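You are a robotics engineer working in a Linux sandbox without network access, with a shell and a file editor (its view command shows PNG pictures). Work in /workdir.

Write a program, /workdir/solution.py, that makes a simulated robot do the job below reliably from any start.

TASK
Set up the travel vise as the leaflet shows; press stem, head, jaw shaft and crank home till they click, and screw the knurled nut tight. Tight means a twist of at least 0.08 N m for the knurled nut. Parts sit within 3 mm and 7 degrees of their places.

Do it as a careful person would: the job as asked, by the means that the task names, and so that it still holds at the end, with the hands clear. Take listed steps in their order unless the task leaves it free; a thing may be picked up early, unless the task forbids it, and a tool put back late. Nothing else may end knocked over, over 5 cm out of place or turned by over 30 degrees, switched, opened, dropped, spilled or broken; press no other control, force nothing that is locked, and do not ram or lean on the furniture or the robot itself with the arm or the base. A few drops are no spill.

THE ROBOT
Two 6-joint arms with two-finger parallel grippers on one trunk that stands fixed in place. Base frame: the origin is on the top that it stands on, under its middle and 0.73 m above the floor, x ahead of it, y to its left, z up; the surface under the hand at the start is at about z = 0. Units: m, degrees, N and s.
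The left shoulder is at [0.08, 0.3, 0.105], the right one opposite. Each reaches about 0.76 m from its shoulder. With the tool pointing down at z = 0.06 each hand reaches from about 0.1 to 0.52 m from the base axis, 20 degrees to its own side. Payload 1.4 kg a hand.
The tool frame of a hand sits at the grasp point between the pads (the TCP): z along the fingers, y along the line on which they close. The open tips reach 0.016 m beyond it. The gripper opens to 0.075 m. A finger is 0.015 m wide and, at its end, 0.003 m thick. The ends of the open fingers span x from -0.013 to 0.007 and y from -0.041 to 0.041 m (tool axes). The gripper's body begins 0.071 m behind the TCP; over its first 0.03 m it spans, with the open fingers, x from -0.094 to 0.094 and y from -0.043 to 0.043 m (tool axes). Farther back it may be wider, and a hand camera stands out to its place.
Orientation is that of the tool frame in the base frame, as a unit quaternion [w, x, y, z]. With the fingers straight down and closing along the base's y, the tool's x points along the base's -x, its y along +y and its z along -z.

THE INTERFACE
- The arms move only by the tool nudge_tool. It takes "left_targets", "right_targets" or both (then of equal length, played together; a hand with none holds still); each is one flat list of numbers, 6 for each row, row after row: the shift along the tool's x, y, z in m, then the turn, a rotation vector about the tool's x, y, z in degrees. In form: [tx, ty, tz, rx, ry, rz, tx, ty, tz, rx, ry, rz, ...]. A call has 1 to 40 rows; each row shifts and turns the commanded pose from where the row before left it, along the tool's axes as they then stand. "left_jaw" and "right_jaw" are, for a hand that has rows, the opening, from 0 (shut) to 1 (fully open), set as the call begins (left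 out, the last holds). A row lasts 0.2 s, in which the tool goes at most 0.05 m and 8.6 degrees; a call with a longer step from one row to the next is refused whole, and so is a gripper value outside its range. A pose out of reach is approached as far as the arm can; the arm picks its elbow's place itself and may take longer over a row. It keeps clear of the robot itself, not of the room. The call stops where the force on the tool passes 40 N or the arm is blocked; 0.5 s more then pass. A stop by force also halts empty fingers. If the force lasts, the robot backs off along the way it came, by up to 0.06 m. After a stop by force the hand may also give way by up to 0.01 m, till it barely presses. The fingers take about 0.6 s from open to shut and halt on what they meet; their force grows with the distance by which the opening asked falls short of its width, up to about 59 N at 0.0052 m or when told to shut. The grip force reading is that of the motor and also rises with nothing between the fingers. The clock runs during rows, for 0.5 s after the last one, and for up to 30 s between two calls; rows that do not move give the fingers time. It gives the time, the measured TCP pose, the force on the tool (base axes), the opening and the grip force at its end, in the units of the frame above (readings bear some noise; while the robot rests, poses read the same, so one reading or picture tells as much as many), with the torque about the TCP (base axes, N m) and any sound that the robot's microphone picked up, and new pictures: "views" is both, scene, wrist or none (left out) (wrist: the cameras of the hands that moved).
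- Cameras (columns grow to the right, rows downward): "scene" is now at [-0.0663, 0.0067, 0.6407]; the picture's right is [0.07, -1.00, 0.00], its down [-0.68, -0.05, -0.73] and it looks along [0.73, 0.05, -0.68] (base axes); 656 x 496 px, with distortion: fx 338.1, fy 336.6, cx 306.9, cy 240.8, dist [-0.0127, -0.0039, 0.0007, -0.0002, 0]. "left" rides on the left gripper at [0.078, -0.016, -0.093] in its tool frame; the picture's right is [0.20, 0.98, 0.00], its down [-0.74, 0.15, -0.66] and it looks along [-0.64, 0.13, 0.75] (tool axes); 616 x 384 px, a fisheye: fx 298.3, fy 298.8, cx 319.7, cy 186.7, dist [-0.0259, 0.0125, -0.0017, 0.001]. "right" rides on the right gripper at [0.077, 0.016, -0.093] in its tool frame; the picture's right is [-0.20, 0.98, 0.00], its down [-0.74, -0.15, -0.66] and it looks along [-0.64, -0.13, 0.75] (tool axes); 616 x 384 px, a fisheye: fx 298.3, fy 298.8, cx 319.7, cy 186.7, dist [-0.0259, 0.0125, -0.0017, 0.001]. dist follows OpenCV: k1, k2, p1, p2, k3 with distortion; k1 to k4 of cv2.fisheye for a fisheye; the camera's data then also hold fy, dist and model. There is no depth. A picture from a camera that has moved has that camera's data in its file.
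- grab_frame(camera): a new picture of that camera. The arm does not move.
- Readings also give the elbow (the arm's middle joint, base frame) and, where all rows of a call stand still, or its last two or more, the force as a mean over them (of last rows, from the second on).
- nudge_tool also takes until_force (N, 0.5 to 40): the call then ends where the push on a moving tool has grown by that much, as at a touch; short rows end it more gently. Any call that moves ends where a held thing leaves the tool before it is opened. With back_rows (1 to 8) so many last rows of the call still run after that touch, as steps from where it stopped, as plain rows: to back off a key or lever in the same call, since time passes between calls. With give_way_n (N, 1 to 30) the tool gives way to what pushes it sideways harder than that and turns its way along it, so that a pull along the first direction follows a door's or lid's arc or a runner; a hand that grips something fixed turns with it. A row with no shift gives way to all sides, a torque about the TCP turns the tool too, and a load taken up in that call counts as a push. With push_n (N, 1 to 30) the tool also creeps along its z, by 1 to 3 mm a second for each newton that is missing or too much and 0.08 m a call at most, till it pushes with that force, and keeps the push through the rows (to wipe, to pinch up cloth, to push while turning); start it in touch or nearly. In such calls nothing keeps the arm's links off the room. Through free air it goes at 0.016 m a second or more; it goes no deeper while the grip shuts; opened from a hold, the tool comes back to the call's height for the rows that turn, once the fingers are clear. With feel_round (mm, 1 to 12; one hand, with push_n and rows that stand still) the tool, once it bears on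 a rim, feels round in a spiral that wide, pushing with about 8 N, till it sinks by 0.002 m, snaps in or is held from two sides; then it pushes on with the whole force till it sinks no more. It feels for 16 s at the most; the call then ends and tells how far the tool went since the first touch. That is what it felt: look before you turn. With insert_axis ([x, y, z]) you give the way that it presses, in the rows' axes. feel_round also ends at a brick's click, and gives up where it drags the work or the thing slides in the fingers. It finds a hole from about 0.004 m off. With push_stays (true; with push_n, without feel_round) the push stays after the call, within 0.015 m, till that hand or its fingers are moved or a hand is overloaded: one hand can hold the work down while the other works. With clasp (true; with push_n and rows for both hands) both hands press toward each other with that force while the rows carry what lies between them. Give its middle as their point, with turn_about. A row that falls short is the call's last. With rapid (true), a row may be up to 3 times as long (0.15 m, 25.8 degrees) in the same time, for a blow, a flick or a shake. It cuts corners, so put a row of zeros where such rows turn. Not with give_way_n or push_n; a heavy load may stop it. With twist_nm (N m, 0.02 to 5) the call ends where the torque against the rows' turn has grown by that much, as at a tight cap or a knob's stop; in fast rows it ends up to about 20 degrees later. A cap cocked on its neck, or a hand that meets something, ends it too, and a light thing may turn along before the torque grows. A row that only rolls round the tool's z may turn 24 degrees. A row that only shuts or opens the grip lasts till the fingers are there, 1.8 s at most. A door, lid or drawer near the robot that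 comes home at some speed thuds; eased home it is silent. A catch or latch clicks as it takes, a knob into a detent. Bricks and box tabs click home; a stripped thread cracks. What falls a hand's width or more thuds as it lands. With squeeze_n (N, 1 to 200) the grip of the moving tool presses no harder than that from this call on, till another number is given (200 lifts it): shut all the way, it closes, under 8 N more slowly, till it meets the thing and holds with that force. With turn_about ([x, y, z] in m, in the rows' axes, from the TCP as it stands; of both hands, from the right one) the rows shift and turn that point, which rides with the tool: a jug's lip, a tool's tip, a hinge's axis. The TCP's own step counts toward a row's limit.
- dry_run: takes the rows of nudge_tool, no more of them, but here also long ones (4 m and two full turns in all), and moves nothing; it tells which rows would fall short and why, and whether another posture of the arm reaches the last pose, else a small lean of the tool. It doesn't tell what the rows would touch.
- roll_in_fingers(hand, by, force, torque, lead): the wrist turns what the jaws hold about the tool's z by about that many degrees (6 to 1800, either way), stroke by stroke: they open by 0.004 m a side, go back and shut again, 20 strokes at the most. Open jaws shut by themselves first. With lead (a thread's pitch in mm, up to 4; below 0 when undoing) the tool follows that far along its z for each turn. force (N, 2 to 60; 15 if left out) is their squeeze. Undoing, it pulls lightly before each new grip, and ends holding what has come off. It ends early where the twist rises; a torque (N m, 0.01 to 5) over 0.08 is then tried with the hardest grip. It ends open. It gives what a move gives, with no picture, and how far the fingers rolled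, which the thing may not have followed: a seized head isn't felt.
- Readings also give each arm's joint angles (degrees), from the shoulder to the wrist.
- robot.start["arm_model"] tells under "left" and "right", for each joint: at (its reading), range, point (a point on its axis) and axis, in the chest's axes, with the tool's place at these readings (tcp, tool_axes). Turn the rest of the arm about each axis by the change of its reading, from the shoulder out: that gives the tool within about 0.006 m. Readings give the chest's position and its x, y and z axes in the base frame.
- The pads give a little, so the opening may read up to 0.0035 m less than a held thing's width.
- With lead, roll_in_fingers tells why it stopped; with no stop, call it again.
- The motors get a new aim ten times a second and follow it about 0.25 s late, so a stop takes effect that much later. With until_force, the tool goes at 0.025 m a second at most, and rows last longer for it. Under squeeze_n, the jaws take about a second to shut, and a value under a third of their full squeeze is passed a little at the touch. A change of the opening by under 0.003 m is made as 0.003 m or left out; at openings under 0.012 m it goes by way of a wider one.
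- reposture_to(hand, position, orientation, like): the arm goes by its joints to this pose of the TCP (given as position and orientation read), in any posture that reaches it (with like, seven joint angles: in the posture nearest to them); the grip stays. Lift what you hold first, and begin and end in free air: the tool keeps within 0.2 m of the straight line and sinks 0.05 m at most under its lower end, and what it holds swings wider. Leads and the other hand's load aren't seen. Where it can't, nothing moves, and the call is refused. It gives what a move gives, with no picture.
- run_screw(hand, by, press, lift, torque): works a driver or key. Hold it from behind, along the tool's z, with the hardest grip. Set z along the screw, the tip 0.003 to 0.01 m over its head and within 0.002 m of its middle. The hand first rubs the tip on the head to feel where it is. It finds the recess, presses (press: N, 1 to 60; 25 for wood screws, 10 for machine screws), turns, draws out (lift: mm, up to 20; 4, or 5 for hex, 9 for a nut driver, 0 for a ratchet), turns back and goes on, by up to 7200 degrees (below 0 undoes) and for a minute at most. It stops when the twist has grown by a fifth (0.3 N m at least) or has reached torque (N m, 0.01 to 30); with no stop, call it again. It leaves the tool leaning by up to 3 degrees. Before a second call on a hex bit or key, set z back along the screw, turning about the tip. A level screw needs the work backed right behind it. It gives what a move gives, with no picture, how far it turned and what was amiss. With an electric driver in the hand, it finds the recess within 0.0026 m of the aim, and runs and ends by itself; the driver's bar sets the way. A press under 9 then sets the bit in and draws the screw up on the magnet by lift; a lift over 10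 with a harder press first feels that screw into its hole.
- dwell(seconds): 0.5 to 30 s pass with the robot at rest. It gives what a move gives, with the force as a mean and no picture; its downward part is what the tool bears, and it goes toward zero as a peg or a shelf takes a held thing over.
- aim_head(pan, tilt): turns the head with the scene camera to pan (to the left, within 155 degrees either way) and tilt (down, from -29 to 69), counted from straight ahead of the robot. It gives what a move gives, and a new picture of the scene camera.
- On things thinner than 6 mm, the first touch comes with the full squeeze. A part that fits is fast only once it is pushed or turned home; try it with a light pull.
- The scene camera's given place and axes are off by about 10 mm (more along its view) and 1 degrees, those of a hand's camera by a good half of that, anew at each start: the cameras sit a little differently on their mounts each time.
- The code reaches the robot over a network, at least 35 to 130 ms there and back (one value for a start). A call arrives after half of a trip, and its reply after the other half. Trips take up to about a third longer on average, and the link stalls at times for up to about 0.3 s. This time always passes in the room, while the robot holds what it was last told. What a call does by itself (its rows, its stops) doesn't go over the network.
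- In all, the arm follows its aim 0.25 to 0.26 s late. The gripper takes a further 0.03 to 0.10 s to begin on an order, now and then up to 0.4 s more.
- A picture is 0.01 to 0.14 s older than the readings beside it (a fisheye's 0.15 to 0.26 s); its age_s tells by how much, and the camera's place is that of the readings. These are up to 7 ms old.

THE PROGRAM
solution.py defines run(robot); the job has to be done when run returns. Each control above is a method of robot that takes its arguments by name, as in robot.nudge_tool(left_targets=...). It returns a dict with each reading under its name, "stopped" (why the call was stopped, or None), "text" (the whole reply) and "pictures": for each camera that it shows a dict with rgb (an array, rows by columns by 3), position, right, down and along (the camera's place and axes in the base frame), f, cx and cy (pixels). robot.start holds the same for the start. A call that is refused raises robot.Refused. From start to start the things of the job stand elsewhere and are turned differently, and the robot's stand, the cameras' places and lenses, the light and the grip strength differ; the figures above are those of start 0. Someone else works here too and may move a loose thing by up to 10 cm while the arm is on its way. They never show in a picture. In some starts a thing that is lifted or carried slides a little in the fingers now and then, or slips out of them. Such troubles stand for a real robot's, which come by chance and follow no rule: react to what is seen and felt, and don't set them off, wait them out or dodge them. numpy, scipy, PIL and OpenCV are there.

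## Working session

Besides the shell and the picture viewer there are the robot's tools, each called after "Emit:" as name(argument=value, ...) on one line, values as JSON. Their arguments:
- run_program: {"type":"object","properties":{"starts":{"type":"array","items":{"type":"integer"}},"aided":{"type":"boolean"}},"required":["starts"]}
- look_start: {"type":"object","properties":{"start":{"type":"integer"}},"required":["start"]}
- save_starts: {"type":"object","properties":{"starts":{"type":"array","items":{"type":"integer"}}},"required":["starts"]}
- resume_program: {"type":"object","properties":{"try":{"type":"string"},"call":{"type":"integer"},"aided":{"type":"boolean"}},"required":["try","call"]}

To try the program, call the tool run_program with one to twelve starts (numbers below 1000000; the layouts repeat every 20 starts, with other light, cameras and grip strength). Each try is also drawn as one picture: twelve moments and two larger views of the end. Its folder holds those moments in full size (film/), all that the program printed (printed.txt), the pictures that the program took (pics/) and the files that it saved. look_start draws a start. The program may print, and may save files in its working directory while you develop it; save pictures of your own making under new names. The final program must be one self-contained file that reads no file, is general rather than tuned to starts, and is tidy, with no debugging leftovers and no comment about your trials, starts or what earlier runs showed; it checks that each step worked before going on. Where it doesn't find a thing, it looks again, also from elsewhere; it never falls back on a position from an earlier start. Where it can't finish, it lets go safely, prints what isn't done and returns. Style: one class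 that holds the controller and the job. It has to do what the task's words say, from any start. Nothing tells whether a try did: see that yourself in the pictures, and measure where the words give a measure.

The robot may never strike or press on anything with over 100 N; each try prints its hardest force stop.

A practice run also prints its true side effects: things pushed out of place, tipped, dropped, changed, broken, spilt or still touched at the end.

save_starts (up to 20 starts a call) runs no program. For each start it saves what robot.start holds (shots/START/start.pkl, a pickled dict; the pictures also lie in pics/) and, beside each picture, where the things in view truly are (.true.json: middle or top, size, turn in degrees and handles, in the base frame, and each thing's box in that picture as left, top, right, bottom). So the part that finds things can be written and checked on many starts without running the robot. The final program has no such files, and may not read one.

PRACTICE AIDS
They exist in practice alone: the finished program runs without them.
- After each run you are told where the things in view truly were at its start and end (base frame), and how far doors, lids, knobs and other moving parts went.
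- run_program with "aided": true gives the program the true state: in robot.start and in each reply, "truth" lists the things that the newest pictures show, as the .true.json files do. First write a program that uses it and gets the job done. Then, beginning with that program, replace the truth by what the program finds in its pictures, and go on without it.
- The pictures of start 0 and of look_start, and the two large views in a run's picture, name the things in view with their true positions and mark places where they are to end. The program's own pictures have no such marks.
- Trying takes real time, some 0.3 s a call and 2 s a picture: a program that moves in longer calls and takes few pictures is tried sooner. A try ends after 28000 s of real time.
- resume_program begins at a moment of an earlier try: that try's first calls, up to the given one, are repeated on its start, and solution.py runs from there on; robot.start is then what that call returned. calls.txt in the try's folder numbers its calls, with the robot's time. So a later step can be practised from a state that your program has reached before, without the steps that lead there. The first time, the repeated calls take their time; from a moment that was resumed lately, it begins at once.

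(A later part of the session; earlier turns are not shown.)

Emit:
run_program(starts=[300,301,302,303,304,305,306,307,308,309,310,311])

```text
start 300: the program ran to its end; ended at 1366 s after 962 calls; force stops 0; side effects: none; picture: runs/068_start300/film.png
truly, at the start (base frame, m): vise pedestal middle [0.458, -0.019, 0.016], turned -177.0 degrees; brass sleeve middle [0.467, 0.079, 0.018], turned -114.0 degrees; bobbin rest middle [0.292, 0.137, 0.023], turned 70.0 degrees; sight screen middle [0.45, -0.23, 0.033], turned 129.0 degrees; square stem middle [0.485, 0.17, 0.06], turned -90.0 degrees; vise head middle [0.345, -0.186, 0.011], turned -93.0 degrees; jaw shaft middle [0.305, -0.03, 0.024], turned 90.0 degrees; rotary crank middle [0.421, 0.211, 0.008], turned 131.0 degrees; knurled nut middle [0.373, -0.12, 0.007], turned -169.0 degrees; sun gear middle [0.39, 0.315, 0.021], turned -80.0 degrees; crank knob middle [0.318, 0.312, 0.01], turned -90.0 degrees; planet gear middle [0.475, 0.325, 0.006], turned -67.0 degrees; planet gear middle [0.405, 0.39, 0.006], turned -44.0 degrees; crank arm middle [0.314, 0.397, 0.009], turned -102.0 degrees; planet gear middle [0.485, 0.405, 0.006], turned -90.0 degrees; pin cap middle [0.303, 0.49, 0.006], turned -90.0 degrees
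truly, at the end (base frame, m): vise pedestal middle [0.198, -0.094, 0.016], turned -76.0 degrees; brass sleeve middle [0.19, -0.06, 0.05], turned -167.0 degrees; bobbin rest middle [0.205, -0.122, 0.089], turned -76.0 degrees; sight screen middle [0.222, -0.111, 0.113], turned -76.0 degrees; vise head middle [0.19, -0.061, 0.129], turned -78.0 degrees; jaw shaft middle [0.196, -0.092, 0.134], turned 13.0 degrees; rotary crank middle [0.182, -0.028, 0.12], turned 173.0 degrees; knurled nut middle [0.19, -0.061, 0.151], turned 146.0 degrees; crank arm middle [0.314, 0.397, 0.009], turned -102.0 degrees; crank knob middle [0.318, 0.312, 0.01], turned -90.0 degrees; pin cap middle [0.303, 0.49, 0.006], turned -90.0 degrees; sun gear middle [0.39, 0.315, 0.021], turned -80.0 degrees; planet gear middle [0.405, 0.39, 0.006], turned -44.0 degrees; pin cap middle [0.299, 0.545, 0.006], turned -90.0 degrees; gear base middle [0.41, 0.54, 0.018], turned -90.0 degrees; planet gear middle [0.475, 0.325, 0.006], turned -67.0 degrees
trouble: stopped in row 4 (right hand): the held thing left the tool; the commanded pose is now the measured one
trouble: stopped in row 1 (left hand): the held thing left the tool; the commanded pose is now the measured one
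the pedestal is in place
the stem is in place
the sleeve is in place
the rest is in place
the screen is in place
trouble: stopped in row 18 (right hand): the held thing left the tool; the commanded pose is now the measured one
the head is in place
the shaft is in place
the crank is in place
the nut is in place
the vise is set up

start 301: the program ran to its end; ended at 1311 s after 1062 calls; force stops 0; side effects: none; picture: runs/068_start301/film.png
truly, at the start (base frame, m): vise pedestal middle [0.139, -0.016, 0.016], turned -90.0 degrees; brass sleeve middle [0.205, 0.293, 0.018], turned 168.0 degrees; bobbin rest middle [0.212, -0.185, 0.023], turned -19.0 degrees; sight screen middle [0.335, -0.294, 0.033], turned -4.0 degrees; square stem middle [0.435, 0.22, 0.06], turned -90.0 degrees; vise head middle [0.399, -0.115, 0.011], turned -121.0 degrees; jaw shaft middle [0.255, 0.02, 0.024], turned 90.0 degrees; rotary crank middle [0.295, 0.127, 0.008], turned 48.0 degrees; knurled nut middle [0.254, -0.106, 0.007], turned -123.0 degrees; sun gear middle [0.34, 0.365, 0.021], turned -80.0 degrees; planet gear middle [0.425, 0.375, 0.006], turned -67.0 degrees; crank knob middle [0.268, 0.362, 0.01], turned -90.0 degrees; planet gear middle [0.355, 0.44, 0.006], turned -44.0 degrees; planet gear middle [0.435, 0.455, 0.006], turned -90.0 degrees; crank arm middle [0.264, 0.447, 0.009], turned -102.0 degrees; pin cap middle [0.253, 0.54, 0.006], turned -90.0 degrees
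truly, at the end (base frame, m): vise pedestal middle [0.181, -0.093, 0.016], turned -77.0 degrees; brass sleeve middle [0.174, -0.059, 0.05], turned -169.0 degrees; bobbin rest middle [0.188, -0.121, 0.089], turned -78.0 degrees; sight screen middle [0.205, -0.11, 0.113], turned -78.0 degrees; square stem middle [0.174, -0.059, 0.066], turned -168.0 degrees; vise head middle [0.174, -0.059, 0.129], turned -80.0 degrees; jaw shaft middle [0.179, -0.09, 0.134], turned 10.0 degrees; rotary crank middle [0.169, -0.026, 0.12], turned 15.0 degrees; knurled nut middle [0.174, -0.059, 0.151], turned -173.0 degrees; crank knob middle [0.268, 0.362, 0.01], turned -90.0 degrees; sun gear middle [0.34, 0.365, 0.021], turned -80.0 degrees; crank arm middle [0.264, 0.447, 0.009], turned -102.0 degrees; planet gear middle [0.355, 0.44, 0.006], turned -44.0 degrees; pin cap middle [0.253, 0.54, 0.006], turned -90.0 degrees; planet gear middle [0.425, 0.375, 0.006], turned -67.0 degrees; planet gear middle [0.435, 0.455, 0.006], turned -90.0 degrees
the pedestal is in place
the stem is in place
the sleeve is in place
the rest is in place
the screen is in place
the head is in place
the shaft is in place
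the crank is in place
the nut is in place
the vise is set up

start 302: the program ran to its end; ended at 1432 s after 1122 calls; force stops 0; side effects: none; picture: runs/068_start302/film.png
truly, at the start (base frame, m): vise pedestal middle [0.393, -0.033, 0.016], turned -35.0 degrees; brass sleeve middle [0.391, 0.251, 0.018], turned 13.0 degrees; bobbin rest middle [0.338, -0.212, 0.023], turned -55.0 degrees; sight screen middle [0.135, 0.04, 0.033], turned -113.0 degrees; square stem middle [0.435, 0.22, 0.06], turned -90.0 degrees; vise head middle [0.336, 0.147, 0.011], turned -147.0 degrees; jaw shaft middle [0.255, 0.02, 0.024], turned 90.0 degrees; rotary crank middle [0.225, 0.168, 0.008], turned -1.0 degrees; knurled nut middle [0.415, 0.14, 0.007], turned -155.0 degrees; sun gear middle [0.34, 0.365, 0.021], turned -80.0 degrees; planet gear middle [0.425, 0.375, 0.006], turned -67.0 degrees; crank knob middle [0.268, 0.362, 0.01], turned -90.0 degrees; planet gear middle [0.355, 0.44, 0.006], turned -44.0 degrees; planet gear middle [0.435, 0.455, 0.006], turned -90.0 degrees; crank arm middle [0.264, 0.447, 0.009], turned -102.0 degrees; pin cap middle [0.253, 0.54, 0.006], turned -90.0 degrees
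truly, at the end (base frame, m): vise pedestal middle [0.189, -0.1, 0.016], turned -75.0 degrees; brass sleeve middle [0.18, -0.066, 0.05], turned 14.0 degrees; bobbin rest middle [0.196, -0.128, 0.089], turned -76.0 degrees; sight screen middle [0.213, -0.116, 0.113], turned -76.0 degrees; vise head middle [0.18, -0.067, 0.129], turned -78.0 degrees; jaw shaft middle [0.187, -0.098, 0.134], turned 13.0 degrees; rotary crank middle [0.174, -0.034, 0.12], turned 44.0 degrees; knurled nut middle [0.181, -0.067, 0.151], turned -168.0 degrees; crank knob middle [0.268, 0.362, 0.01], turned -90.0 degrees; sun gear middle [0.34, 0.365, 0.021], turned -80.0 degrees; crank arm middle [0.264, 0.447, 0.009], turned -102.0 degrees; planet gear middle [0.355, 0.44, 0.006], turned -44.0 degrees; pin cap middle [0.253, 0.54, 0.006], turned -90.0 degrees; planet gear middle [0.425, 0.375, 0.006], turned -67.0 degrees; planet gear middle [0.435, 0.455, 0.006], turned -90.0 degrees; pin cap middle [0.249, 0.595, 0.006], turned -90.0 degrees
the pedestal is in place
the stem is in place
the sleeve is in place
the rest is in place
trouble: stopped in row 12 (right hand): the held thing left the tool; the commanded pose is now the measured one
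the screen is in place
the head is in place
the shaft is in place
the crank is in place
the nut is in place
the vise is set up

start 303: the program ran to its end; ended at 1365 s after 1096 calls; force stops 0; side effects: none; picture: runs/068_start303/film.png
truly, at the start (base frame, m): vise pedestal middle [0.185, -0.028, 0.016], turned -113.0 degrees; brass sleeve middle [0.499, -0.01, 0.018], turned -8.0 degrees; bobbin rest middle [0.264, -0.191, 0.023], turned -32.0 degrees; sight screen middle [0.432, -0.277, 0.033], turned 17.0 degrees; square stem middle [0.485, 0.17, 0.06], turned -90.0 degrees; vise head middle [0.375, -0.047, 0.011], turned -46.0 degrees; jaw shaft middle [0.305, -0.03, 0.024], turned 90.0 degrees; rotary crank middle [0.359, 0.174, 0.008], turned -30.0 degrees; knurled nut middle [0.198, 0.198, 0.007], turned 132.0 degrees; sun gear middle [0.39, 0.315, 0.021], turned -80.0 degrees; crank knob middle [0.318, 0.312, 0.01], turned -90.0 degrees; planet gear middle [0.475, 0.325, 0.006], turned -67.0 degrees; planet gear middle [0.405, 0.39, 0.006], turned -44.0 degrees; crank arm middle [0.314, 0.397, 0.009], turned -102.0 degrees; planet gear middle [0.485, 0.405, 0.006], turned -90.0 degrees; pin cap middle [0.303, 0.49, 0.006], turned -90.0 degrees
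truly, at the end (base frame, m): vise pedestal middle [0.194, -0.097, 0.016], turned -75.0 degrees; brass sleeve middle [0.185, -0.064, 0.05], turned -75.0 degrees; bobbin rest middle [0.201, -0.125, 0.089], turned -75.0 degrees; sight screen middle [0.218, -0.113, 0.113], turned -75.0 degrees; square stem middle [0.185, -0.064, 0.066], turned -165.0 degrees; vise head middle [0.185, -0.064, 0.129], turned -77.0 degrees; jaw shaft middle [0.192, -0.095, 0.134], turned 15.0 degrees; rotary crank middle [0.178, -0.031, 0.12], turned 78.0 degrees; knurled nut middle [0.185, -0.064, 0.151], turned 143.0 degrees; crank arm middle [0.314, 0.397, 0.009], turned -102.0 degrees; crank knob middle [0.318, 0.312, 0.01], turned -90.0 degrees; pin cap middle [0.303, 0.49, 0.006], turned -90.0 degrees; sun gear middle [0.39, 0.315, 0.021], turned -80.0 degrees; planet gear middle [0.405, 0.39, 0.006], turned -44.0 degrees; pin cap middle [0.299, 0.545, 0.006], turned -90.0 degrees; gear base middle [0.41, 0.54, 0.018], turned -90.0 degrees
the pedestal is in place
the stem is in place
the sleeve is in place
the rest is in place
the screen is in place
the head is in place
the shaft is in place
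the crank is in place
the nut is in place
the vise is set up

start 304: the program ran to its end; ended at 1340 s after 1032 calls; force stops 0; side effects: none; picture: runs/068_start304/film.png
truly, at the start (base frame, m): vise pedestal middle [0.193, 0.167, 0.016], turned 31.0 degrees; brass sleeve middle [0.453, 0.081, 0.018], turned 71.0 degrees; bobbin rest middle [0.186, -0.026, 0.023], turned 47.0 degrees; sight screen middle [0.436, -0.209, 0.033], turned -83.0 degrees; square stem middle [0.485, 0.22, 0.06], turned -90.0 degrees; vise head middle [0.463, 0.003, 0.011], turned -110.0 degrees; jaw shaft middle [0.305, 0.02, 0.024], turned 90.0 degrees; rotary crank middle [0.261, 0.328, 0.008], turned -99.0 degrees; knurled nut middle [0.365, -0.056, 0.007], turned 91.0 degrees; sun gear middle [0.39, 0.365, 0.021], turned -80.0 degrees; crank knob middle [0.318, 0.362, 0.01], turned -90.0 degrees; planet gear middle [0.475, 0.375, 0.006], turned -67.0 degrees; planet gear middle [0.405, 0.44, 0.006], turned -44.0 degrees; crank arm middle [0.314, 0.447, 0.009], turned -102.0 degrees; planet gear middle [0.485, 0.455, 0.006], turned -90.0 degrees; pin cap middle [0.303, 0.54, 0.006], turned -90.0 degrees
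truly, at the end (base frame, m): vise pedestal middle [0.185, -0.092, 0.016], turned -75.0 degrees; brass sleeve middle [0.176, -0.059, 0.05], turned 15.0 degrees; bobbin rest middle [0.193, -0.12, 0.089], turned -75.0 degrees; sight screen middle [0.209, -0.108, 0.113], turned -75.0 degrees; vise head middle [0.176, -0.059, 0.129], turned -76.0 degrees; jaw shaft middle [0.184, -0.09, 0.134], turned 161.0 degrees; rotary crank middle [0.168, -0.027, 0.12], turned 165.0 degrees; knurled nut middle [0.177, -0.059, 0.151], turned 44.0 degrees; crank knob middle [0.318, 0.362, 0.01], turned -90.0 degrees; crank arm middle [0.314, 0.447, 0.009], turned -102.0 degrees; sun gear middle [0.39, 0.365, 0.021], turned -80.0 degrees; pin cap middle [0.303, 0.54, 0.006], turned -90.0 degrees; planet gear middle [0.405, 0.44, 0.006], turned -44.0 degrees; planet gear middle [0.475, 0.375, 0.006], turned -67.0 degrees; planet gear middle [0.485, 0.455, 0.006], turned -90.0 degrees; gear base middle [0.41, 0.59, 0.018], turned -90.0 degrees
the pedestal is in place
the stem is in place
the sleeve is in place
the rest is in place
the screen is in place
the head is in place
the shaft is in place
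the crank is in place
the nut is in place
the vise is set up

start 305: the program ran to its end; ended at 1382 s after 996 calls; force stops 0; side effects: none; picture: runs/068_start305/film.png
truly, at the start (base frame, m): vise pedestal middle [0.433, -0.068, 0.016], turned 78.0 degrees; brass sleeve middle [0.462, 0.052, 0.018], turned 66.0 degrees; bobbin rest middle [0.201, -0.099, 0.023], turned -94.0 degrees; sight screen middle [0.386, -0.276, 0.033], turned 68.0 degrees; square stem middle [0.485, 0.12, 0.06], turned -90.0 degrees; vise head middle [0.359, 0.189, 0.011], turned -136.0 degrees; jaw shaft middle [0.305, -0.08, 0.024], turned 90.0 degrees; rotary crank middle [0.329, 0.066, 0.008], turned 112.0 degrees; knurled nut middle [0.222, 0.012, 0.007], turned -79.0 degrees; sun gear middle [0.39, 0.265, 0.021], turned -80.0 degrees; planet gear middle [0.405, 0.34, 0.006], turned -44.0 degrees; crank knob middle [0.318, 0.262, 0.01], turned -90.0 degrees; planet gear middle [0.475, 0.275, 0.006], turned -67.0 degrees; crank arm middle [0.314, 0.347, 0.009], turned -102.0 degrees; planet gear middle [0.485, 0.355, 0.006], turned -90.0 degrees; pin cap middle [0.303, 0.44, 0.006], turned -90.0 degrees
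truly, at the end (base frame, m): vise pedestal middle [0.195, -0.094, 0.016], turned -74.0 degrees; brass sleeve middle [0.186, -0.06, 0.05], turned 15.0 degrees; bobbin rest middle [0.203, -0.122, 0.089], turned -74.0 degrees; sight screen middle [0.219, -0.109, 0.113], turned -74.0 degrees; square stem middle [0.186, -0.06, 0.066], turned -164.0 degrees; vise head middle [0.186, -0.06, 0.129], turned -77.0 degrees; jaw shaft middle [0.193, -0.091, 0.134], turned 14.0 degrees; rotary crank middle [0.178, -0.028, 0.12], turned -178.0 degrees; knurled nut middle [0.186, -0.06, 0.151], turned 56.0 degrees; pin cap middle [0.303, 0.44, 0.006], turned -90.0 degrees; crank arm middle [0.314, 0.347, 0.009], turned -102.0 degrees; pin cap middle [0.299, 0.495, 0.006], turned -90.0 degrees; crank knob middle [0.318, 0.262, 0.01], turned -90.0 degrees; planet gear middle [0.405, 0.34, 0.006], turned -44.0 degrees; sun gear middle [0.39, 0.265, 0.021], turned -80.0 degrees; gear base middle [0.41, 0.49, 0.018], turned -90.0 degrees
trouble: stopped in row 11 (left hand): the held thing left the tool; the commanded pose is now the measured one
the pedestal is in place
the stem is in place
the sleeve is in place
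the rest is in place
the screen is in place
the head is in place
the shaft is in place
the crank is in place
the nut is in place
the vise is set up

start 306: the program ran to its end; ended at 1431 s after 1091 calls; force stops 0; side effects: none; picture: runs/068_start306/film.png
truly, at the start (base frame, m): vise pedestal middle [0.416, -0.072, 0.016], turned 96.0 degrees; brass sleeve middle [0.266, 0.072, 0.018], turned -66.0 degrees; bobbin rest middle [0.399, -0.241, 0.023], turned 132.0 degrees; sight screen middle [0.153, -0.041, 0.033], turned -40.0 degrees; square stem middle [0.485, 0.17, 0.06], turned -90.0 degrees; vise head middle [0.27, 0.23, 0.011], turned -92.0 degrees; jaw shaft middle [0.305, -0.03, 0.024], turned 90.0 degrees; rotary crank middle [0.382, 0.083, 0.008], turned -15.0 degrees; knurled nut middle [0.292, -0.13, 0.007], turned -90.0 degrees; sun gear middle [0.39, 0.315, 0.021], turned -80.0 degrees; crank knob middle [0.318, 0.312, 0.01], turned -90.0 degrees; planet gear middle [0.475, 0.325, 0.006], turned -67.0 degrees; planet gear middle [0.405, 0.39, 0.006], turned -44.0 degrees; crank arm middle [0.314, 0.397, 0.009], turned -102.0 degrees; planet gear middle [0.485, 0.405, 0.006], turned -90.0 degrees; pin cap middle [0.303, 0.49, 0.006], turned -90.0 degrees
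truly, at the end (base frame, m): vise pedestal middle [0.191, -0.091, 0.016], turned -75.0 degrees; brass sleeve middle [0.182, -0.057, 0.05], turned -76.0 degrees; bobbin rest middle [0.199, -0.119, 0.089], turned -76.0 degrees; sight screen middle [0.215, -0.107, 0.113], turned -76.0 degrees; vise head middle [0.182, -0.057, 0.129], turned -77.0 degrees; jaw shaft middle [0.19, -0.088, 0.134], turned 13.0 degrees; rotary crank middle [0.175, -0.025, 0.12], turned 3.0 degrees; knurled nut middle [0.182, -0.057, 0.151], turned -140.0 degrees; crank arm middle [0.314, 0.397, 0.009], turned -102.0 degrees; crank knob middle [0.318, 0.312, 0.01], turned -90.0 degrees; pin cap middle [0.303, 0.49, 0.006], turned -90.0 degrees; sun gear middle [0.39, 0.315, 0.021], turned -80.0 degrees; planet gear middle [0.405, 0.39, 0.006], turned -44.0 degrees; pin cap middle [0.299, 0.545, 0.006], turned -90.0 degrees; gear base middle [0.41, 0.54, 0.018], turned -90.0 degrees; planet gear middle [0.485, 0.405, 0.006], turned -90.0 degrees
trouble: the screen slipped out of the fingers
the pedestal is in place
the stem is in place
the sleeve is in place
the rest is in place
the screen is in place
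the head is in place
the shaft is in place
the crank is in place
the nut is in place
the vise is set up

start 307: the program ran to its end; ended at 1302 s after 1012 calls; force stops 0; side effects: none; picture: runs/068_start307/film.png
truly, at the start (base frame, m): vise pedestal middle [0.372, 0.131, 0.016], turned 74.0 degrees; brass sleeve middle [0.505, 0.243, 0.018], turned -29.0 degrees; bobbin rest middle [0.353, -0.148, 0.023], turned -14.0 degrees; sight screen middle [0.203, -0.043, 0.033], turned -88.0 degrees; square stem middle [0.485, 0.17, 0.06], turned -90.0 degrees; vise head middle [0.363, -0.02, 0.011], turned -174.0 degrees; jaw shaft middle [0.305, -0.03, 0.024], turned 90.0 degrees; rotary crank middle [0.489, 0.045, 0.008], turned 8.0 degrees; knurled nut middle [0.236, 0.065, 0.007], turned -6.0 degrees; sun gear middle [0.39, 0.315, 0.021], turned -80.0 degrees; crank knob middle [0.318, 0.312, 0.01], turned -90.0 degrees; planet gear middle [0.475, 0.325, 0.006], turned -67.0 degrees; planet gear middle [0.405, 0.39, 0.006], turned -44.0 degrees; crank arm middle [0.314, 0.397, 0.009], turned -102.0 degrees; planet gear middle [0.485, 0.405, 0.006], turned -90.0 degrees; pin cap middle [0.303, 0.49, 0.006], turned -90.0 degrees
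truly, at the end (base frame, m): vise pedestal middle [0.194, -0.094, 0.016], turned -77.0 degrees; brass sleeve middle [0.186, -0.06, 0.05], turned -76.0 degrees; bobbin rest middle [0.201, -0.122, 0.089], turned -77.0 degrees; sight screen middle [0.218, -0.11, 0.113], turned -77.0 degrees; square stem middle [0.186, -0.06, 0.066], turned -167.0 degrees; vise head middle [0.186, -0.06, 0.129], turned -79.0 degrees; jaw shaft middle [0.192, -0.091, 0.134], turned 11.0 degrees; rotary crank middle [0.179, -0.027, 0.12], turned -160.0 degrees; knurled nut middle [0.185, -0.06, 0.151], turned -56.0 degrees; crank arm middle [0.314, 0.397, 0.009], turned -102.0 degrees; crank knob middle [0.318, 0.312, 0.01], turned -90.0 degrees; pin cap middle [0.303, 0.49, 0.006], turned -90.0 degrees; sun gear middle [0.39, 0.315, 0.021], turned -80.0 degrees; planet gear middle [0.405, 0.39, 0.006], turned -44.0 degrees; pin cap middle [0.299, 0.545, 0.006], turned -90.0 degrees; gear base middle [0.41, 0.54, 0.018], turned -90.0 degrees
the pedestal is in place
the stem is in place
the sleeve is in place
the rest is in place
the screen is in place
the head is in place
the shaft is in place
the crank is in place
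the nut is in place
the vise is set up

start 308: the program ran to its end; ended at 1448 s after 1093 calls; force stops 0; side effects: none; picture: runs/068_start308/film.png
truly, at the start (base frame, m): vise pedestal middle [0.43, -0.117, 0.016], turned 46.0 degrees; brass sleeve middle [0.404, -0.243, 0.018], turned -12.0 degrees; bobbin rest middle [0.278, -0.329, 0.023], turned -78.0 degrees; sight screen middle [0.495, -0.361, 0.033], turned -24.0 degrees; square stem middle [0.485, 0.12, 0.06], turned -90.0 degrees; vise head middle [0.303, 0.141, 0.011], turned -11.0 degrees; jaw shaft middle [0.305, -0.08, 0.024], turned 90.0 degrees; rotary crank middle [0.552, 0.2, 0.008], turned -114.0 degrees; knurled nut middle [0.214, -0.015, 0.007], turned -163.0 degrees; sun gear middle [0.39, 0.265, 0.021], turned -80.0 degrees; planet gear middle [0.405, 0.34, 0.006], turned -44.0 degrees; planet gear middle [0.475, 0.275, 0.006], turned -67.0 degrees; crank knob middle [0.318, 0.262, 0.01], turned -90.0 degrees; crank arm middle [0.314, 0.347, 0.009], turned -102.0 degrees; planet gear middle [0.485, 0.355, 0.006], turned -90.0 degrees; pin cap middle [0.303, 0.44, 0.006], turned -90.0 degrees
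truly, at the end (base frame, m): vise pedestal middle [0.196, -0.093, 0.016], turned -77.0 degrees; brass sleeve middle [0.188, -0.059, 0.05], turned 13.0 degrees; bobbin rest middle [0.203, -0.121, 0.089], turned -77.0 degrees; sight screen middle [0.219, -0.11, 0.113], turned -77.0 degrees; square stem middle [0.188, -0.059, 0.066], turned -167.0 degrees; vise head middle [0.188, -0.059, 0.129], turned -78.0 degrees; jaw shaft middle [0.194, -0.09, 0.134], turned 12.0 degrees; rotary crank middle [0.181, -0.027, 0.12], turned -179.0 degrees; knurled nut middle [0.188, -0.059, 0.151], turned 108.0 degrees; crank arm middle [0.314, 0.347, 0.009], turned -102.0 degrees; pin cap middle [0.303, 0.44, 0.006], turned -90.0 degrees; pin cap middle [0.299, 0.495, 0.006], turned -90.0 degrees; crank knob middle [0.318, 0.262, 0.01], turned -90.0 degrees; planet gear middle [0.405, 0.34, 0.006], turned -44.0 degrees; sun gear middle [0.39, 0.265, 0.021], turned -80.0 degrees; gear base middle [0.41, 0.49, 0.018], turned -90.0 degrees
trouble: stopped in row 10 (left hand): the held thing left the tool; the commanded pose is now the measured one
trouble: stopped in row 10 (right hand): the held thing left the tool; the commanded pose is now the measured one
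the pedestal is in place
the stem is in place
trouble: stopped in row 1 (right hand): the held thing left the tool; the commanded pose is now the measured one
the sleeve is in place
trouble: stopped in row 7 (left hand): the held thing left the tool; the commanded pose is now the measured one
the rest is in place
the screen is in place
the head is in place
the shaft is in place
the crank is in place
the nut is in place
the vise is set up

start 309: the program ran to its end; ended at 1435 s after 1047 calls; force stops 0; side effects: none; picture: runs/068_start309/film.png
truly, at the start (base frame, m): vise pedestal middle [0.301, 0.178, 0.016], turned 144.0 degrees; brass sleeve middle [0.411, 0.047, 0.018], turned -69.0 degrees; bobbin rest middle [0.202, -0.222, 0.023], turned 30.0 degrees; sight screen middle [0.512, -0.342, 0.033], turned 72.0 degrees; square stem middle [0.485, 0.17, 0.06], turned -90.0 degrees; vise head middle [0.506, 0.241, 0.011], turned -67.0 degrees; jaw shaft middle [0.305, -0.03, 0.024], turned 90.0 degrees; rotary crank middle [0.472, 0.101, 0.008], turned -120.0 degrees; knurled nut middle [0.391, -0.116, 0.007], turned 144.0 degrees; sun gear middle [0.39, 0.315, 0.021], turned -80.0 degrees; crank knob middle [0.318, 0.312, 0.01], turned -90.0 degrees; planet gear middle [0.475, 0.325, 0.006], turned -67.0 degrees; planet gear middle [0.405, 0.39, 0.006], turned -44.0 degrees; crank arm middle [0.314, 0.397, 0.009], turned -102.0 degrees; planet gear middle [0.485, 0.405, 0.006], turned -90.0 degrees; pin cap middle [0.303, 0.49, 0.006], turned -90.0 degrees
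truly, at the end (base frame, m): vise pedestal middle [0.211, -0.089, 0.016], turned -76.0 degrees; brass sleeve middle [0.202, -0.055, 0.05], turned -76.0 degrees; bobbin rest middle [0.217, -0.118, 0.089], turned -77.0 degrees; sight screen middle [0.234, -0.106, 0.113], turned -77.0 degrees; vise head middle [0.202, -0.056, 0.129], turned -80.0 degrees; jaw shaft middle [0.208, -0.087, 0.134], turned 11.0 degrees; rotary crank middle [0.197, -0.023, 0.12], turned 36.0 degrees; knurled nut middle [0.202, -0.056, 0.151], turned 101.0 degrees; crank arm middle [0.314, 0.397, 0.009], turned -102.0 degrees; crank knob middle [0.318, 0.312, 0.01], turned -90.0 degrees; pin cap middle [0.303, 0.49, 0.006], turned -90.0 degrees; sun gear middle [0.39, 0.315, 0.021], turned -80.0 degrees; planet gear middle [0.405, 0.39, 0.006], turned -44.0 degrees; pin cap middle [0.299, 0.545, 0.006], turned -90.0 degrees; gear base middle [0.41, 0.54, 0.018], turned -90.0 degrees; planet gear middle [0.485, 0.405, 0.006], turned -90.0 degrees
the pedestal is in place
the stem is in place
the sleeve is in place
the rest is in place
the screen is in place
the head is in place
the shaft is in place
the crank is in place
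the nut is in place
the vise is set up

start 310: the program ran to its end; ended at 1296 s after 1051 calls; force stops 0; side effects: none; picture: runs/068_start310/film.png
truly, at the start (base frame, m): vise pedestal middle [0.4, -0.058, 0.016], turned -96.0 degrees; brass sleeve middle [0.329, 0.105, 0.018], turned 116.0 degrees; bobbin rest middle [0.188, -0.095, 0.023], turned -87.0 degrees; sight screen middle [0.409, -0.256, 0.033], turned 129.0 degrees; square stem middle [0.485, 0.17, 0.06], turned -90.0 degrees; vise head middle [0.5, 0.049, 0.011], turned -46.0 degrees; jaw shaft middle [0.305, -0.03, 0.024], turned 90.0 degrees; rotary crank middle [0.284, 0.188, 0.008], turned -81.0 degrees; knurled nut middle [0.425, 0.132, 0.007], turned -173.0 degrees; sun gear middle [0.39, 0.315, 0.021], turned -80.0 degrees; crank knob middle [0.318, 0.312, 0.01], turned -90.0 degrees; planet gear middle [0.475, 0.325, 0.006], turned -67.0 degrees; planet gear middle [0.405, 0.39, 0.006], turned -44.0 degrees; crank arm middle [0.314, 0.397, 0.009], turned -102.0 degrees; planet gear middle [0.485, 0.405, 0.006], turned -90.0 degrees; pin cap middle [0.303, 0.49, 0.006], turned -90.0 degrees
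truly, at the end (base frame, m): vise pedestal middle [0.183, -0.097, 0.016], turned -79.0 degrees; brass sleeve middle [0.176, -0.063, 0.05], turned 101.0 degrees; bobbin rest middle [0.188, -0.126, 0.089], turned -80.0 degrees; sight screen middle [0.205, -0.115, 0.113], turned -80.0 degrees; vise head middle [0.176, -0.063, 0.129], turned -82.0 degrees; jaw shaft middle [0.181, -0.095, 0.134], turned 60.0 degrees; rotary crank middle [0.172, -0.03, 0.12], turned 32.0 degrees; knurled nut middle [0.176, -0.063, 0.151], turned -133.0 degrees; crank arm middle [0.314, 0.397, 0.009], turned -102.0 degrees; crank knob middle [0.318, 0.312, 0.01], turned -90.0 degrees; pin cap middle [0.303, 0.49, 0.006], turned -90.0 degrees; sun gear middle [0.39, 0.315, 0.021], turned -80.0 degrees; planet gear middle [0.405, 0.39, 0.006], turned -44.0 degrees; pin cap middle [0.299, 0.545, 0.006], turned -90.0 degrees; gear base middle [0.41, 0.54, 0.018], turned -90.0 degrees; planet gear middle [0.485, 0.405, 0.006], turned -90.0 degrees
the pedestal is in place
the stem is in place
the sleeve is in place
the rest is in place
the screen is in place
the head is in place
the shaft is in place
the crank is in place
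the nut is in place
the vise is set up

start 311: the program ran to its end; ended at 1380 s after 1069 calls; force stops 0; side effects: none; picture: runs/068_start311/film.png
truly, at the start (base frame, m): vise pedestal middle [0.404, -0.166, 0.016], turned 89.0 degrees; brass sleeve middle [0.479, -0.255, 0.018], turned 107.0 degrees; bobbin rest middle [0.207, -0.088, 0.023], turned 22.0 degrees; sight screen middle [0.381, -0.377, 0.033], turned -33.0 degrees; square stem middle [0.485, 0.07, 0.06], turned -90.0 degrees; vise head middle [0.465, -0.017, 0.011], turned -89.0 degrees; jaw shaft middle [0.305, -0.13, 0.024], turned 90.0 degrees; rotary crank middle [0.409, 0.1, 0.008], turned 29.0 degrees; knurled nut middle [0.349, -0.029, 0.007], turned 157.0 degrees; planet gear middle [0.405, 0.29, 0.006], turned -44.0 degrees; sun gear middle [0.39, 0.215, 0.021], turned -80.0 degrees; crank arm middle [0.314, 0.297, 0.009], turned -102.0 degrees; planet gear middle [0.485, 0.305, 0.006], turned -90.0 degrees; planet gear middle [0.475, 0.225, 0.006], turned -67.0 degrees; crank knob middle [0.318, 0.212, 0.01], turned -90.0 degrees; pin cap middle [0.303, 0.39, 0.006], turned -90.0 degrees
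truly, at the end (base frame, m): vise pedestal middle [0.196, -0.095, 0.016], turned -76.0 degrees; brass sleeve middle [0.188, -0.061, 0.05], turned 105.0 degrees; bobbin rest middle [0.203, -0.123, 0.089], turned -76.0 degrees; sight screen middle [0.22, -0.111, 0.113], turned -76.0 degrees; square stem middle [0.188, -0.061, 0.066], turned -166.0 degrees; vise head middle [0.188, -0.061, 0.129], turned -79.0 degrees; jaw shaft middle [0.194, -0.092, 0.134], turned 11.0 degrees; rotary crank middle [0.181, -0.029, 0.12], turned 21.0 degrees; knurled nut middle [0.187, -0.061, 0.151], turned 103.0 degrees; pin cap middle [0.303, 0.39, 0.006], turned -90.0 degrees; pin cap middle [0.299, 0.445, 0.006], turned -90.0 degrees; crank arm middle [0.314, 0.297, 0.009], turned -102.0 degrees; gear base middle [0.41, 0.44, 0.018], turned -90.0 degrees; planet gear middle [0.405, 0.29, 0.006], turned -44.0 degrees; crank knob middle [0.318, 0.212, 0.01], turned -90.0 degrees; sun gear middle [0.39, 0.215, 0.021], turned -80.0 degrees
the pedestal is in place
the stem is in place
the sleeve is in place
the rest is in place
the screen is in place
the head is in place
the shaft is in place
the crank is in place
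the nut is in place
the vise is set up
```

```bash
cd /workdir; cmp solution.py dev/solution_067.py && echo same; python dev/lint.py; wc -l solution.py; ls runs | tail -15; ls runs/068_start308
```

```text
same
unused def run
unused def __init__
long route 43
long plan 57
no docstring: ['__init__', 'wanted', 'clear', 'holds']
blank runs [] lines 2402
2402 solution.py
067_start219
067_start228
067_start229
068_start300
068_start301
068_start302
068_start303
068_start304
068_start305
068_start306
068_start307
068_start308
068_start309
068_start310
068_start311
calls.txt
film
film.png
pics
printed.txt
solution.py
```

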